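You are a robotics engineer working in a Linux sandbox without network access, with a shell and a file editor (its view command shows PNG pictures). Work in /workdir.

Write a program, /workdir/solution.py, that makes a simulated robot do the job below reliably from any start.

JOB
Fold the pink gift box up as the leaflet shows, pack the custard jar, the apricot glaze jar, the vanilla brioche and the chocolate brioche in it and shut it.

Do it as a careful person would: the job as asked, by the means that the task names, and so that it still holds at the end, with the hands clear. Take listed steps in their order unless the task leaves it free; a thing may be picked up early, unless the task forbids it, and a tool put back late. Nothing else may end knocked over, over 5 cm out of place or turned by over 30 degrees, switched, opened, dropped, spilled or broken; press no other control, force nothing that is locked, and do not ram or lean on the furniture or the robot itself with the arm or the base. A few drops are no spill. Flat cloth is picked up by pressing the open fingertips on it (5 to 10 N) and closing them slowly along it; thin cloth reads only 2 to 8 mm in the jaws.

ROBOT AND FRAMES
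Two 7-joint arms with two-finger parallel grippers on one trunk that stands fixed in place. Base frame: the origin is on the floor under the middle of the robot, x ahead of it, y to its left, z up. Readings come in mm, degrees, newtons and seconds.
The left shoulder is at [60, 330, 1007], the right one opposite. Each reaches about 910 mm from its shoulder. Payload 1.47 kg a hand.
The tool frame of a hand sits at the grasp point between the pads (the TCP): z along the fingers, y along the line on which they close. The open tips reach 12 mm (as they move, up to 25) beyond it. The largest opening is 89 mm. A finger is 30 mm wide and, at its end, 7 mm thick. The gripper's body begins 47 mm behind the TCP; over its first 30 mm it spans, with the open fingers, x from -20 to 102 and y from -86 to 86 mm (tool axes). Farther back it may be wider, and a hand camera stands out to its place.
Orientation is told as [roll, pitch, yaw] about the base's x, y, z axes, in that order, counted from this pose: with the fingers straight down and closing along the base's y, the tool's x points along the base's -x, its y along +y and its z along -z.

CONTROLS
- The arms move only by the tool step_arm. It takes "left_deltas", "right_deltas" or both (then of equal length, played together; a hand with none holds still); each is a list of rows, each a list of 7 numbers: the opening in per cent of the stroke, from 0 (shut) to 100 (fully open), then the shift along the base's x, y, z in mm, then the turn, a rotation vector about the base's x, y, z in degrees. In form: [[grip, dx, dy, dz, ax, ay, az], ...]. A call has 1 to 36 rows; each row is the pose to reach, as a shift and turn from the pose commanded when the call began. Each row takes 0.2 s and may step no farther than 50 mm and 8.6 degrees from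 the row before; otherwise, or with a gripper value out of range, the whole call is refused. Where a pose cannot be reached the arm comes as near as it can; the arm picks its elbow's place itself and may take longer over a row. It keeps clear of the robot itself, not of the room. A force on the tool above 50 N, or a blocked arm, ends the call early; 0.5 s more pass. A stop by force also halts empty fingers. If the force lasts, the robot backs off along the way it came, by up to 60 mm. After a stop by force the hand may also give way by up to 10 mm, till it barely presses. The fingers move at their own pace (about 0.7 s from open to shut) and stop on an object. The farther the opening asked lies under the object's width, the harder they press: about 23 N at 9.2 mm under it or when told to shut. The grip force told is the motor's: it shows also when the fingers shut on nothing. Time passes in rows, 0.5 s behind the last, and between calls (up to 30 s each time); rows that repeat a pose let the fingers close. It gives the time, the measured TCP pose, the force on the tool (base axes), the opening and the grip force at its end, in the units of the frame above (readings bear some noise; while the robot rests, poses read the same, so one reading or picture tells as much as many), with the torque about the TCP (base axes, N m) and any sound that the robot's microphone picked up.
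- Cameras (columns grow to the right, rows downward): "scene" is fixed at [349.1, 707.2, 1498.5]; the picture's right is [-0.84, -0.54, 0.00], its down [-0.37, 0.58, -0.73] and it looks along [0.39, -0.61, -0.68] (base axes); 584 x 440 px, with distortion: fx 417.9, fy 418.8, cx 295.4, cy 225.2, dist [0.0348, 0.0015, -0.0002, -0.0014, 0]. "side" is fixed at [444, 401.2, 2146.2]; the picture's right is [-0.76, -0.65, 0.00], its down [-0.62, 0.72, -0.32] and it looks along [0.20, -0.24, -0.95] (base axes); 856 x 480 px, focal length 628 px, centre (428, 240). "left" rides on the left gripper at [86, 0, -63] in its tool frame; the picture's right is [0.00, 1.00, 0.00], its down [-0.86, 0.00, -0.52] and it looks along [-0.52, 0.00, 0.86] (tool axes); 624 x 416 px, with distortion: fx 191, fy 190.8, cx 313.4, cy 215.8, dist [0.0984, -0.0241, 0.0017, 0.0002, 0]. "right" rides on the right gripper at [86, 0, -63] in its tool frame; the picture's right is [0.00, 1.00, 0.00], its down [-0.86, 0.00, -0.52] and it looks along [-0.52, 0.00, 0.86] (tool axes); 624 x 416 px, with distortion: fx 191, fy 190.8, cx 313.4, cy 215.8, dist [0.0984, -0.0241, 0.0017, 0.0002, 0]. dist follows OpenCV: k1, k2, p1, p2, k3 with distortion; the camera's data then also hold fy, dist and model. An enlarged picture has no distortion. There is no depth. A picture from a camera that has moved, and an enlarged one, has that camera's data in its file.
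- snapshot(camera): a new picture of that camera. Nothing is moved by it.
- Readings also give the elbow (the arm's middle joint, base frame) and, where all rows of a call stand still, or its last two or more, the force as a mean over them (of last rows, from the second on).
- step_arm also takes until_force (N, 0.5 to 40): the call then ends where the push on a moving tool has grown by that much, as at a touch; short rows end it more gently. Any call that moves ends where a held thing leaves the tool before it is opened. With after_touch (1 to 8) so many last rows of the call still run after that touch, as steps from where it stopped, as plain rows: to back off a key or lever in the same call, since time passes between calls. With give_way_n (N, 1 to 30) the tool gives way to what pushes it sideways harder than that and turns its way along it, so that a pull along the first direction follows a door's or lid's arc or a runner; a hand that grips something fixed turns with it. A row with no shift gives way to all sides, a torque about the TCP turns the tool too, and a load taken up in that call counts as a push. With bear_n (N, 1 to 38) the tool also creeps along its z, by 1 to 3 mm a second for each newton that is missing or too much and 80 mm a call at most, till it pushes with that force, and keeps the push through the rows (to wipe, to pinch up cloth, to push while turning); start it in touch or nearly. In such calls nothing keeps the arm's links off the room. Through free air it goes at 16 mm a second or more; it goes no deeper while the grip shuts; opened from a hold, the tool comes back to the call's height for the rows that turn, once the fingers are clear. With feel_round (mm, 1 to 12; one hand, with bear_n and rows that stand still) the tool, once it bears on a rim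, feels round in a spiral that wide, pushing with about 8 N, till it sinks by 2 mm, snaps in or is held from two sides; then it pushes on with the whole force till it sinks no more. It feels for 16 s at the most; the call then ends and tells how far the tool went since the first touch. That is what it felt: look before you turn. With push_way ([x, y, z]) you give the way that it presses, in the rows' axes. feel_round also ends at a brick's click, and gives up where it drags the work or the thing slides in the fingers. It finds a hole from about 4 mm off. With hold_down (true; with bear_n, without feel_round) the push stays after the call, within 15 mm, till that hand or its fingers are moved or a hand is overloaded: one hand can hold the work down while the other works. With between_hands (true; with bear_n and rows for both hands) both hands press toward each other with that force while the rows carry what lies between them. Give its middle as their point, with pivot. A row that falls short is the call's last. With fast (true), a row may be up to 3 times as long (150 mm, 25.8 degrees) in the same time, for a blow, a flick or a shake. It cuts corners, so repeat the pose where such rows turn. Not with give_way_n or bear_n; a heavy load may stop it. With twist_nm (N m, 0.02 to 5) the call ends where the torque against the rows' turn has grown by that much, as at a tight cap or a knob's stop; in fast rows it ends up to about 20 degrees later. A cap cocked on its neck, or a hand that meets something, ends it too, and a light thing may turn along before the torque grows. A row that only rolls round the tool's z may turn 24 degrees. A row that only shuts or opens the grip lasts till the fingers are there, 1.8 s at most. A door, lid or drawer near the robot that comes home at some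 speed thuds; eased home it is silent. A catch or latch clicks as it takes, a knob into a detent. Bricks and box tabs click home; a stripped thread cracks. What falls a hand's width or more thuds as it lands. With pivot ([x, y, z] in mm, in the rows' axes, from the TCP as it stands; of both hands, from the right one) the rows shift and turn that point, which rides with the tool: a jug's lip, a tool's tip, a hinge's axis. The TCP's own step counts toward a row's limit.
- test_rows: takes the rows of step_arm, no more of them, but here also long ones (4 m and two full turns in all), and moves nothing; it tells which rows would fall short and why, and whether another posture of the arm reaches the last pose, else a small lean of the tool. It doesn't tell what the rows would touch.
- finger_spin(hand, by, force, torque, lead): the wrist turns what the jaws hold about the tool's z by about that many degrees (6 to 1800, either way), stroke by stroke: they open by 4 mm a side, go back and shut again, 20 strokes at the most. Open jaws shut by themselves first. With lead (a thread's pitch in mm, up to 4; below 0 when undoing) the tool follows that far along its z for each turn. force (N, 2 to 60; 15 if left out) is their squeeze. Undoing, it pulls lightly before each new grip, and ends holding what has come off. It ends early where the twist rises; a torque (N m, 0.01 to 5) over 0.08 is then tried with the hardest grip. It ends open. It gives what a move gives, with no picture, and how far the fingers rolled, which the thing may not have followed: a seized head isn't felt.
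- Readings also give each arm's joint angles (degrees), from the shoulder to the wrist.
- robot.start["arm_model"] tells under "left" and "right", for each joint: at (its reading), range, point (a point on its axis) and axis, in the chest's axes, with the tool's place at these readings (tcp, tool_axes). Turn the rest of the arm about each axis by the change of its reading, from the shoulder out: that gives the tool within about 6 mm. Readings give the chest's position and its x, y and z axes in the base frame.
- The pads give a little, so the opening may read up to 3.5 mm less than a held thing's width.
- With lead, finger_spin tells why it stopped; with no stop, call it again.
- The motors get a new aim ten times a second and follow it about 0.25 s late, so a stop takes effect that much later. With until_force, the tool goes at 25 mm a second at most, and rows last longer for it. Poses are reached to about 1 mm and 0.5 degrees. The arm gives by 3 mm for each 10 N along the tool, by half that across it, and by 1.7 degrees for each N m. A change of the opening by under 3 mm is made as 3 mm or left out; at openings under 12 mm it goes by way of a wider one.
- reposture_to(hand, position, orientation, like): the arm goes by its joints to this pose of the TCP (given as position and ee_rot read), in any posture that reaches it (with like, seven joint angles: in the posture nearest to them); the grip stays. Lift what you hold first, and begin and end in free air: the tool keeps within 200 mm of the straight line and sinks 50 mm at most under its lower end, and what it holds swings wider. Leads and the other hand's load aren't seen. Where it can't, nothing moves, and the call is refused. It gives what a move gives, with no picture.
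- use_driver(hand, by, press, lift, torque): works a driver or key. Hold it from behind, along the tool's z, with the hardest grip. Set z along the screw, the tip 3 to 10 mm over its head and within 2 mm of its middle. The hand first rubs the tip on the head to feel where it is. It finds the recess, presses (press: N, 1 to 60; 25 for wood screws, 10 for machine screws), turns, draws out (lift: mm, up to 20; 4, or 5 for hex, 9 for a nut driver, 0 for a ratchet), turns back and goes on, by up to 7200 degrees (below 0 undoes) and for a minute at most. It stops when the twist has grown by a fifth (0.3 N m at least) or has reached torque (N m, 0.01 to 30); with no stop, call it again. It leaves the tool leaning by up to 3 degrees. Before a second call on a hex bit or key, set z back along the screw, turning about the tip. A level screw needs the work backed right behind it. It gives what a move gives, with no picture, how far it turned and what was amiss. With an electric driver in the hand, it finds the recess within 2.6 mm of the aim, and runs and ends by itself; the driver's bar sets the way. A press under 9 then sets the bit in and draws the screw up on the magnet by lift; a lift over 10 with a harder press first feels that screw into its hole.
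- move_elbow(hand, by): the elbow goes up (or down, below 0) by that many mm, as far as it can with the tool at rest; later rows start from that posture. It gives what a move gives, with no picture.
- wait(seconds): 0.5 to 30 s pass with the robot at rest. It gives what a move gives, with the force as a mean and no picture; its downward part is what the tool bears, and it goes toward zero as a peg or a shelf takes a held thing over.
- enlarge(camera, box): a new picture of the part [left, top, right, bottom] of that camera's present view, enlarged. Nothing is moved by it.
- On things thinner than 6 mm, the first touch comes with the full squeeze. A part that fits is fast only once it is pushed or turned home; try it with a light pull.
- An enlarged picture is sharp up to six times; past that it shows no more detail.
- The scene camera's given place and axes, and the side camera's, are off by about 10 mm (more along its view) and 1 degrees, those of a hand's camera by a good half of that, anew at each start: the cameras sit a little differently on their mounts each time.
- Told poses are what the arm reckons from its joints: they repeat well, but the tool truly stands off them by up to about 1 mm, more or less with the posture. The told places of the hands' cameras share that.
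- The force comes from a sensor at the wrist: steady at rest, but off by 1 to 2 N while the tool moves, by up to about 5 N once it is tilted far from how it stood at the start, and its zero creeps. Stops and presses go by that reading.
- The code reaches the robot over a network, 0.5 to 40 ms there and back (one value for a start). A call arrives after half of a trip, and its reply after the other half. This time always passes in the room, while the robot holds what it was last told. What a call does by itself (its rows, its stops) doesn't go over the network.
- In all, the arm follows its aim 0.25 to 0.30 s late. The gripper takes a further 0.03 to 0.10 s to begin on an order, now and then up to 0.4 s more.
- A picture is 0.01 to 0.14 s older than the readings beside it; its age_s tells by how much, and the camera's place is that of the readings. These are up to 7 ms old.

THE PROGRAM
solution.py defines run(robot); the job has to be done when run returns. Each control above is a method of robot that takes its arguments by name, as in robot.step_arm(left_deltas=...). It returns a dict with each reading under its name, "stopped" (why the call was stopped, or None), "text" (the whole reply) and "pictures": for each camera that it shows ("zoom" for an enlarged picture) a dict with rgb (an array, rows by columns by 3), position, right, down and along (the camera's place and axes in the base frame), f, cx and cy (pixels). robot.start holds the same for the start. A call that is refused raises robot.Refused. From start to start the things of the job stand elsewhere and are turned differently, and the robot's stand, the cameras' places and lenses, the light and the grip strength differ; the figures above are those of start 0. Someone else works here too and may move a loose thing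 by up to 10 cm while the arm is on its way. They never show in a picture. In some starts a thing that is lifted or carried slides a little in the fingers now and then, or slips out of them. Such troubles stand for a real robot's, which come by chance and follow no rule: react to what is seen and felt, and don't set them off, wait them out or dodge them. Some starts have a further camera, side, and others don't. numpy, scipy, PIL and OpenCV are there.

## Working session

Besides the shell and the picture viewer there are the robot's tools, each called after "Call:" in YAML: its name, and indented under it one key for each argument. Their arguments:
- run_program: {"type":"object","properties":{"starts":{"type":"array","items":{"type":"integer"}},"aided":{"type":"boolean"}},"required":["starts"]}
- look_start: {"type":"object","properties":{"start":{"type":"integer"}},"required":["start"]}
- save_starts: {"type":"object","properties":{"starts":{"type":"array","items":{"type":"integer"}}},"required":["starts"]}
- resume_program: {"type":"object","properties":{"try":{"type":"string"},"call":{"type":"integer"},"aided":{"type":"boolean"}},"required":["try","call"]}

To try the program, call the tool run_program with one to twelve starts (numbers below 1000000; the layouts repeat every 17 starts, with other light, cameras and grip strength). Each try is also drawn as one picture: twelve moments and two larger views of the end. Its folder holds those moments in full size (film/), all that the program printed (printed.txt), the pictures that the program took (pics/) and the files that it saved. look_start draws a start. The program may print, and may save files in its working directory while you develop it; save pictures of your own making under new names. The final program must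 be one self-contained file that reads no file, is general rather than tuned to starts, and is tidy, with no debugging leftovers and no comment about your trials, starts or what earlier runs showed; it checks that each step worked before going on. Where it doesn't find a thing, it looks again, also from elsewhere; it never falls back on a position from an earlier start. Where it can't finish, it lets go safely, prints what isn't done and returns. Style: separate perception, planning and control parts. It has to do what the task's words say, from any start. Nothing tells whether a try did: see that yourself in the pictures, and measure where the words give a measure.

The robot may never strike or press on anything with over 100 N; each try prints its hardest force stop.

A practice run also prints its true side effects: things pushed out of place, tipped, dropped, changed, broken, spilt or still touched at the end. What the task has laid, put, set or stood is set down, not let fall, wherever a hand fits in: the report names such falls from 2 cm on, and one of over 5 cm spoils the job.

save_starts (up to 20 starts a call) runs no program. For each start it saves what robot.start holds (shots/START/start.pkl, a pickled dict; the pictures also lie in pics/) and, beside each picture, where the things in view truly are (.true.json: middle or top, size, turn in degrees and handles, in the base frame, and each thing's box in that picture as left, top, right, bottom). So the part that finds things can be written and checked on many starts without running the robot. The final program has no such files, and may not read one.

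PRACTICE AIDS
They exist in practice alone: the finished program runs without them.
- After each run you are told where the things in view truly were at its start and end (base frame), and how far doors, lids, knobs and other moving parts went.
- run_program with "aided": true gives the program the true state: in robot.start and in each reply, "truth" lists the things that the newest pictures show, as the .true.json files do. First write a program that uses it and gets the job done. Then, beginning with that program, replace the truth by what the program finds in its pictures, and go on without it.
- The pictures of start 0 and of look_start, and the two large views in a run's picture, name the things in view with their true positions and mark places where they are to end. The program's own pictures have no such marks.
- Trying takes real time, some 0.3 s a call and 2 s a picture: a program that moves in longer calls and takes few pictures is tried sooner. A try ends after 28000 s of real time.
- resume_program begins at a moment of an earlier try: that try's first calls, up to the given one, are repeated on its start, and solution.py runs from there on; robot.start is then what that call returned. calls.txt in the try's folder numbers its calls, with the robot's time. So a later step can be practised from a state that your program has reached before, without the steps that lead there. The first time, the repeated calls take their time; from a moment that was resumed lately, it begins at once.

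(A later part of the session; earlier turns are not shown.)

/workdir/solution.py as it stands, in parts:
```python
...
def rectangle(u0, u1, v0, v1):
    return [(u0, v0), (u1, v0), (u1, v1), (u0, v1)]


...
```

```bash
cd /workdir; cat parts/5_control.py
```

```text
# ======================================================================================
# Control: moving the arms and reading them
# ======================================================================================

STROKE = 88.9


class OutOfReach(Trouble):
    """An arm cannot take a pose."""


def trouble_of(reply):
    return Trouble(reply["stopped"]) if reply["stopped"] else OutOfReach("a pose is out of reach")


def last_row(reply, count):
    """The number of the row in which a call of count rows has ended early."""
    row = re.search(r"row (\d+)", reply["stopped"] or reply["text"])
    return min(int(row.group(1)), count) if row else count


class Rig:
    """The two arms and their cameras."""

    def __init__(self, robot):
        self.robot = robot
        self.readings = robot.start
        chest, turn = np.array(robot.start["chest position"]), np.array(robot.start["chest axes"]).T
        self.arm = {s: Arm(robot.start["arm_model"][NAME[s]], chest, turn) for s in SIDES}
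        self.sent = {s: self.measured(s) for s in SIDES}
        self.aim = dict(self.sent)
        self.mounts = {camera: np.zeros(6) for camera in MOUNT_DOUBT}
        self.clicks = 0

    # ---- readings

    def note(self, reply):
        self.readings = reply
        self.clicks += sum(line.count("click") for line in reply["text"].split("\n") if "heard" in line)
        return reply

    def measured(self, s):
        turn = Rotation.from_euler("xyz", self.readings[NAME[s] + "_ee_rot"], degrees=True).as_matrix()
        return Pose(self.readings[NAME[s] + "_position"], turn @ TOOL_DOWN, self.readings[NAME[s] + "_opening"])

    def force(self, s):
        return np.array(self.readings[NAME[s] + "_wrist_force"], float)

    def grips(self, s):
        """Whether the jaws press on something."""
        return self.measured(s).w > 1 and self.readings[NAME[s] + "_gripper_force"] > 1.5

    def arm_balls(self, s):
        """Balls that cover an arm between its shoulder and its wrist."""
        pose, elbow = self.measured(s), np.array(self.readings[NAME[s] + "_elbow"], float)
        wrist = pose.backed(247).p
        chain = np.vstack([np.linspace(self.arm[s].shoulder, elbow, 6), np.linspace(elbow, wrist, 8)])
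        return np.column_stack([chain, np.full(len(chain), 85.0)])

    def view(self, camera, picture):
        view = View(camera, picture, self.mounts[camera])
        for s in SIDES:
            if NAME[s] != camera:
                view.hide_balls(self.arm_balls(s))
                view.hide_balls(hand_balls(self.measured(s)) + (0, 0, 0, 8))
        return view

    def snapshot(self, camera):
        return self.view(camera, self.robot.snapshot(camera=camera)["pictures"][camera])

    def close_up(self, view, points):
        """A new, enlarged picture of these points by the camera of view, which has not moved."""
        pixels = view.project(points)
        low, high = np.maximum(pixels.min(axis=0) - 12, 0), np.minimum(pixels.max(axis=0) + 12, view.size)
        if (high - low).min() < 24:
            return view
        reply = self.robot.enlarge(camera=view.camera, box=[int(x) for x in (*low, *high)])
        return self.view(view.camera, reply["pictures"]["zoom"])

    # ---- paths

    def swing_spin(self, s, pose):
        """The tool's lean and its spin, counted so that the camera never passes the arm's own shoulder."""
        z = pose.R[:, 2]
        axis = np.cross(-UP, z)
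        swing = axis / max(np.linalg.norm(axis), 1e-9) * np.degrees(np.arctan2(np.linalg.norm(axis), -z[2]))
        rest = from_rotvec(-swing) @ pose.R @ TOOL_DOWN
        spin = np.degrees(np.arctan2(rest[1, 0], rest[0, 0]))
        azimuth = self.arm[s].ahead(pose.backed(150).p)
        return vec(swing[0], swing[1], azimuth + s * ((s * (spin - azimuth)) % 360))

    def rows(self, starts, paths, mm, deg):
        """The hands' paths in step with each other, cut into rows of at most mm and deg."""
        rows, last = [], dict(starts)
        for i in range(max(len(path) for path in paths.values())):
            goal = {s: path[min(i, len(path) - 1)] for s, path in paths.items()}
            turn = {s: (self.swing_spin(s, last[s]), self.swing_spin(s, goal[s])) for s in paths}
            count = max(max(np.linalg.norm(goal[s].p - last[s].p) / mm,
                            1.1 * np.linalg.norm(turn[s][1] - turn[s][0]) / deg) for s in paths)
            count = max(1, int(np.ceil(count - 1e-6)))
            for t in np.arange(1, count + 1) / count:
                row = {}
                for s in paths:
                    a, b, spin = turn[s][0] + t * (turn[s][1] - turn[s][0])
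                    R = from_rotvec((a, b, 0)) @ rot(UP, spin) @ TOOL_DOWN
                    tip = (1 - t) * last[s].backed(-20).p + t * goal[s].backed(-20).p
                    row[s] = Pose(tip, R, goal[s].w).backed(20)
                rows.append(row)
            last = goal
        return rows

    def deltas(self, rows):
        """The rows as the robot takes them: from the last commanded pose, turns counted on past a half."""
        arguments = {}
        for s in rows[0]:
            lines, turn = [], np.zeros(3)
            for row in rows:
                short = to_rotvec(row[s].R @ self.sent[s].R.T)
                long = short * (1 - 360 / max(np.linalg.norm(short), 1e-6))
                turn = short if np.linalg.norm(short - turn) <= np.linalg.norm(long - turn) else long
                grip = np.clip(100 * row[s].w / STROKE, 0, 100)
                lines.append([float(x) for x in (grip, *(row[s].p - self.sent[s].p), *turn)])
            arguments[NAME[s] + "_deltas"] = lines
        return arguments

    def one_call(self, rows):
        """How many of the rows fit into one call."""
        for i, row in enumerate(rows[:36]):
            if any(np.linalg.norm(to_rotvec(row[s].R @ self.sent[s].R.T)) > 160 for s in row):
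                return max(i, 1)
        return min(len(rows), 36)

    def resume_from_measured(self):
        self.sent = {s: self.measured(s).opened(self.sent[s].w) for s in SIDES}

    # ---- moves

    def go(self, paths, frame=None, mm=40, deg=8, carrying=False):
        """Move the hands along their paths ({side: pose or poses}, in frame if one is given)."""
        paths = {s: path if isinstance(path, list) else [path] for s, path in paths.items()}
        paths = {s: [frame.pose(q) if frame else q for q in path] for s, path in paths.items()}
        rows, hitches = self.rows(self.sent, paths, mm, deg), 0
        while rows:
            count = self.one_call(rows)
            reply = self.note(self.robot.step_arm(**self.deltas(rows[:count])))
            self.sent.update(rows[count - 1])
            stopped = reply["stopped"] or ""
            if not stopped and "out of reach" not in reply["text"]:
                self.aim.update(rows[count - 1])
                rows = rows[count:]
                continue
            done, hitches = last_row(reply, count), hitches + 1
            self.sent.update(rows[done - 1])
            if stopped:
                self.resume_from_measured()
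                goes_on = "left the tool" in stopped and not carrying
            elif self.fell_short_by_little(reply["text"]):
                goes_on = True
                if done == len(rows):
                    return self.aim.update(rows[-1])
            else:
                goes_on, done = hitches < 4 and self.raise_elbows(reply["text"]), done - 1
            if not goes_on or hitches > 8:
                self.aim = dict(self.sent)
                raise trouble_of(reply)
            rest = rows[min(done, len(rows) - 1):]
            rows = self.rows(self.sent, {s: [row.get(s, self.aim[s]) for row in rest] for s in SIDES}, mm + 1, deg + 0.5)

    def fell_short_by_little(self, text):
        """Note where the hands that fell short have stayed, and tell whether that is near enough."""
        little = True
        for s in SIDES:
            miss = re.search(NAME[s] + r" hand out of reach.*?short by ([\d.]+) mm and ([\d.]+) deg", text)
            if miss:
                mm, deg = map(float, miss.groups())
                self.sent[s] = Pose((self.sent[s] if mm < 2 else self.measured(s)).p, self.measured(s).R, self.sent[s].w)
                little &= mm <= 3 and deg <= 6
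        return little

    def raise_elbows(self, text):
        """Raise the elbow of each arm that fell short, and tell whether one has moved."""
        before = np.r_[self.joints(LEFT), self.joints(RIGHT)]
        for s in SIDES:
            if NAME[s] + " hand out of reach" in text:
                with contextlib.suppress(self.robot.Refused):
                    self.note(self.robot.move_elbow(hand=NAME[s], by=250))
        return abs(np.r_[self.joints(LEFT), self.joints(RIGHT)] - before).max() > 3

    def shift(self, s, by, mm=40):
        self.go({s: self.aim[s].shifted(by)}, mm=mm)

    def grip(self, openings):
        self.go({s: [self.aim[s].opened(w)] * 4 for s, w in openings.items()})

    def feel(self, s, by, force):
        """Move straight on until the push has grown by force.  Gives how far it went, or None if it met nothing."""
        start, way = self.sent[s], unit(by)
        rows = self.rows(self.sent, {s: [start.shifted(by)]}, max(2.0, np.linalg.norm(by) / 35), 8)
        reply = self.note(self.robot.step_arm(**self.deltas(rows), until_force=force))
        stopped = reply["stopped"]
        if not stopped and "out of reach" in reply["text"]:
            self.sent.update(rows[last_row(reply, len(rows)) - 1])
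            little = self.fell_short_by_little(reply["text"])
            self.aim[s] = self.sent[s]
            if not little:
                raise trouble_of(reply)
            return None
        gone = (self.measured(s).p - start.p) @ way
        self.aim[s] = self.sent[s] = start.shifted(way * gone if stopped else by)
        if stopped and "as much as was asked" not in stopped:
            self.resume_from_measured()
            self.aim = dict(self.sent)
            raise trouble_of(reply)
        return gone if stopped else None

    def wait(self, seconds):
        self.note(self.robot.wait(seconds=seconds))

    # ---- postures

    def joints(self, s):
        return np.array(self.readings[NAME[s] + "_joint angles"], float)

    def reposture(self, s, pose, joints):
        angles = Rotation.from_matrix(pose.R @ TOOL_DOWN).as_euler("xyz", degrees=True)
        try:
            reply = self.note(self.robot.reposture_to(hand=NAME[s], position=pose.p.tolist(),
                                                      orientation=angles.tolist(), like=joints.tolist()))
        except self.robot.Refused:
            return False
        self.aim[s] = self.sent[s] = Pose(pose.p, pose.R, self.sent[s].w)
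        if reply["stopped"]:
            self.resume_from_measured()
        return not reply["stopped"]

    def reaches(self, s, path):
        """Whether the arm can follow this path from where it is."""
        path = path[::len(path) // 20 + 1] + path[-1:]
        rows = self.rows(self.sent, {s: path}, 400, 50)
        return "fall short" not in self.robot.test_rows(**self.deltas(rows[:36]))["text"]

    def fly(self, poses, frame=None):
        """Bring the hands through free air to these poses, and the arms into their plain postures."""
        poses = {s: frame.pose(q) if frame else q for s, q in poses.items()}
        with contextlib.suppress(OutOfReach):
            self.go(poses, mm=45)
        for s, pose in poses.items():
            for joints in itertools.islice(self.arm[s].postures(pose), 3):
                there = np.linalg.norm(self.sent[s].p - pose.p) < 1
                if there and abs(joints - self.joints(s)).max() < 25 or self.reposture(s, pose, joints):
                    break

    def prepare(self, s, path, frame=None):
        """Go to the path's first pose, in free air, and take a posture from which the rest is in reach."""
        first, *rest = [frame.pose(q) if frame else q for q in path]
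        with contextlib.suppress(OutOfReach):
            self.go({s: first}, mm=45)
            if self.reaches(s, rest):
                return
        for joints in self.arm[s].postures(first):
            if self.reposture(s, first, joints) and self.reaches(s, rest):
                self.go({s: first})
                return
        raise OutOfReach(f"the {NAME[s]} arm cannot follow its path")
```

```bash
cd /workdir; cat parts/[1-7]_*.py | cmp - solution.py && echo "solution.py is the final build"; ls -l --time-style=full-iso solution.py; ls runs/100_start119 runs/100_start119/film
python3 - <<'E'
from PIL import Image, ImageDraw
tiles=[]
for n in range(119,129):
    im=Image.open(f'runs/100_start{n}/film.png').convert('RGB'); w,h=im.size
    t=im.crop((0,int(h*0.55),w,h)); t=t.resize((900,int(900*t.size[1]/t.size[0])))
    d=ImageDraw.Draw(t); d.rectangle((0,0,40,16),fill='black'); d.text((4,2),str(n),fill='yellow'); tiles.append(t)
H=max(t.size[1] for t in tiles); s=Image.new('RGB',(1800,5*H))
for i,t in enumerate(tiles): s.paste(t,(900*(i%2),H*(i//2)))
s.save('/tmp/ends.png'); print(s.size)
E
```

```text
solution.py is the final build
-rw-r--r-- 1 agent agent 104292 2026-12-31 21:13:25.402531033 +0000 solution.py
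runs/100_start119:
calls.txt
film
film.png
pics
printed.txt
solution.py

runs/100_start119/film:
00_0s.png
01_25s.png
02_49s.png
03_87s.png
04_141s.png
05_206s.png
06_261s.png
07_338s.png
08_428s.png
09_592s.png
10_743s.png
11_915s.png
(1800, 1580)
```

View /tmp/ends.png

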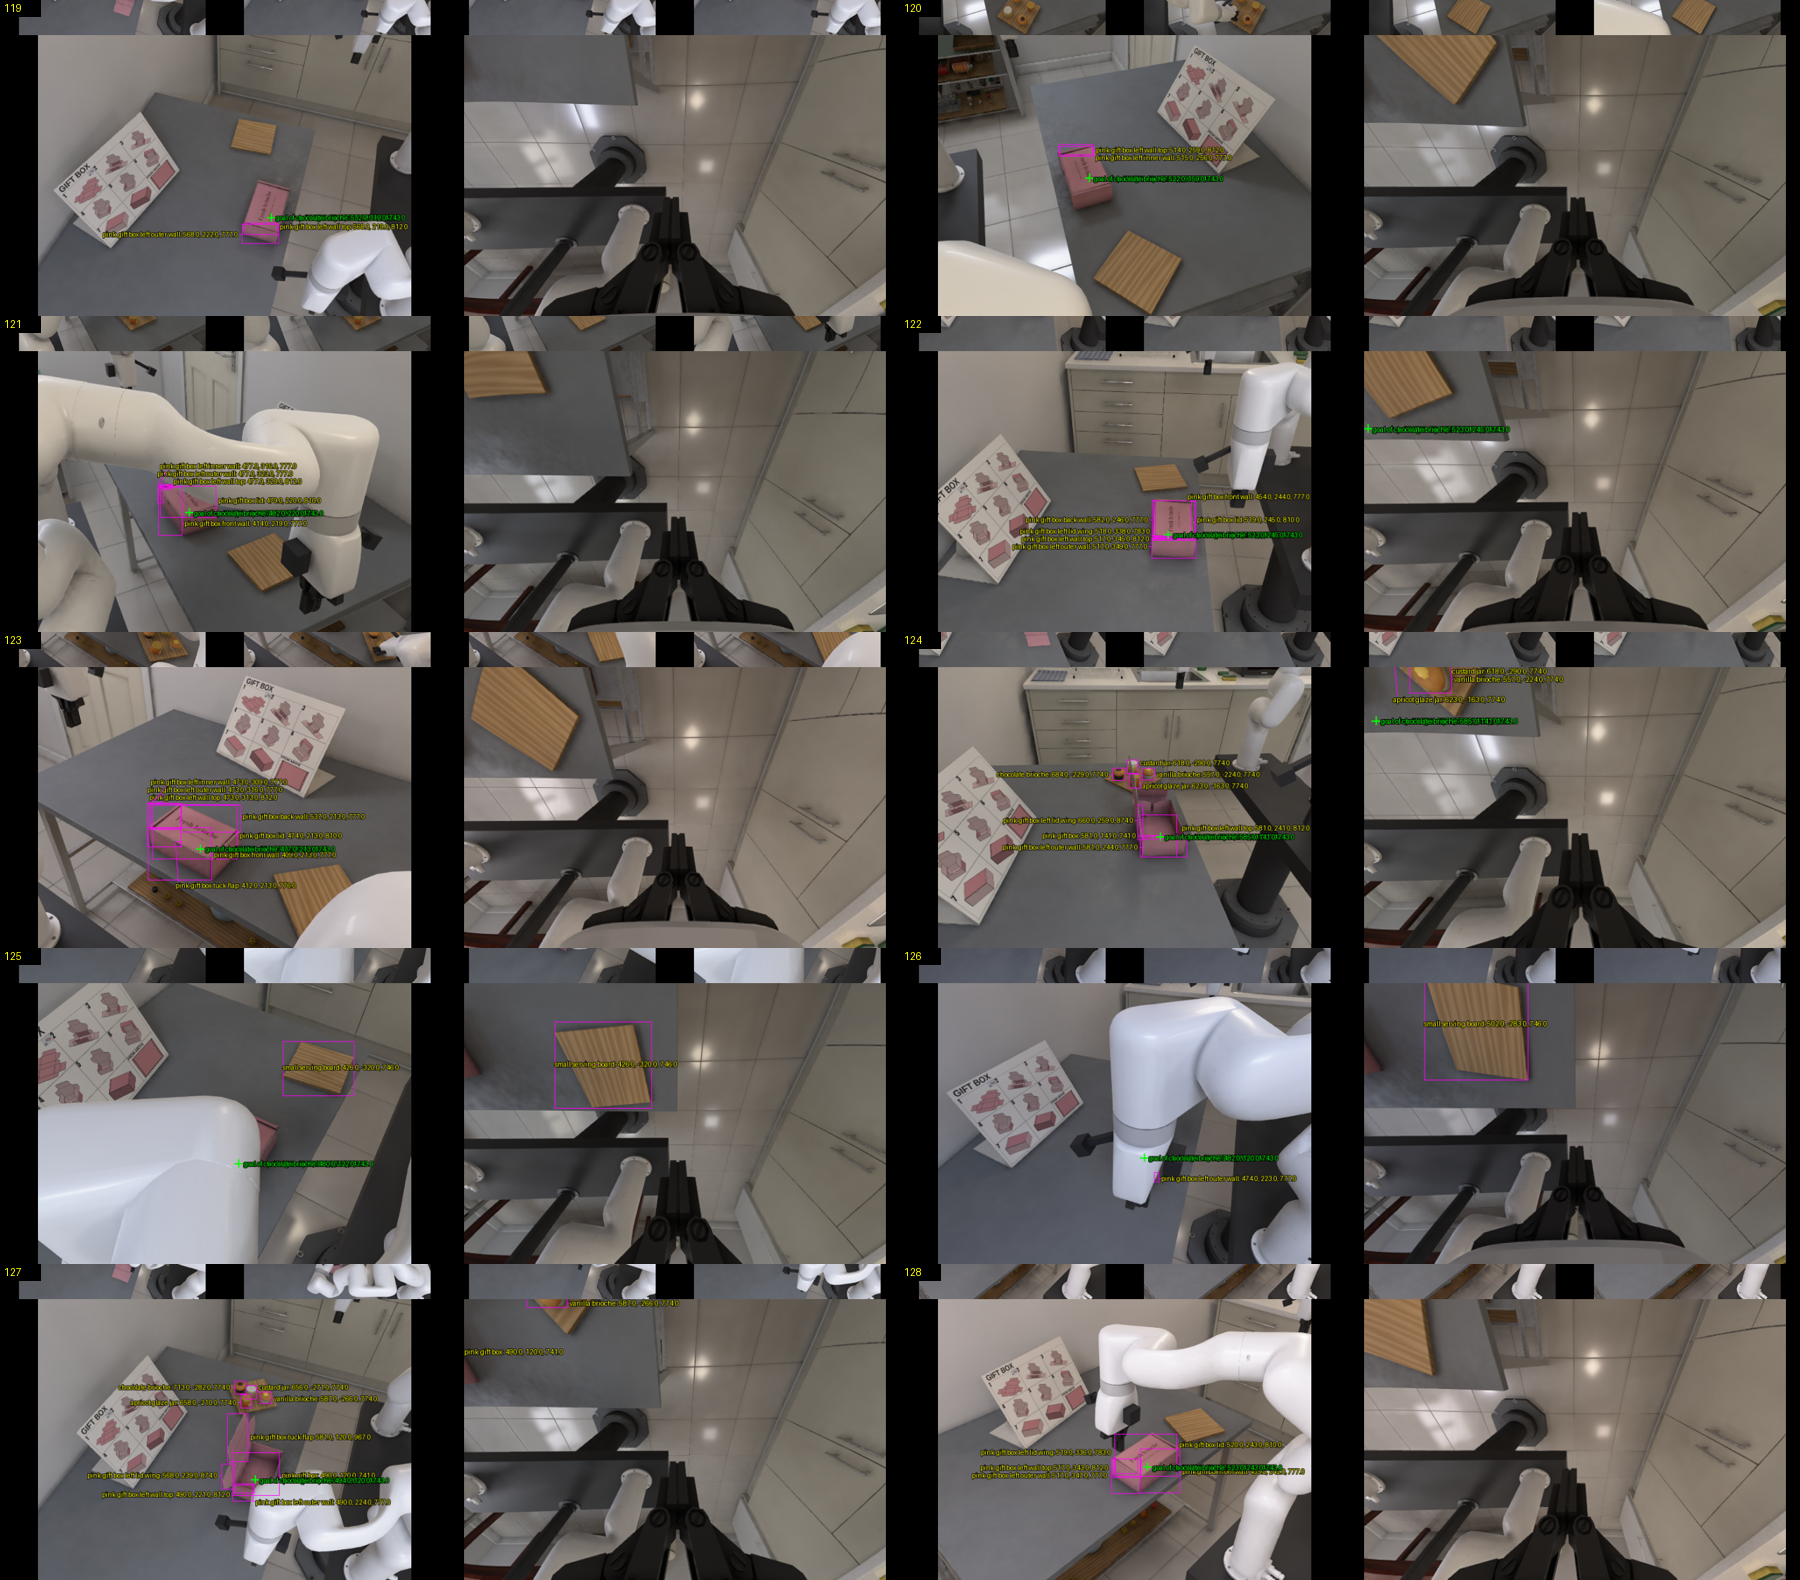

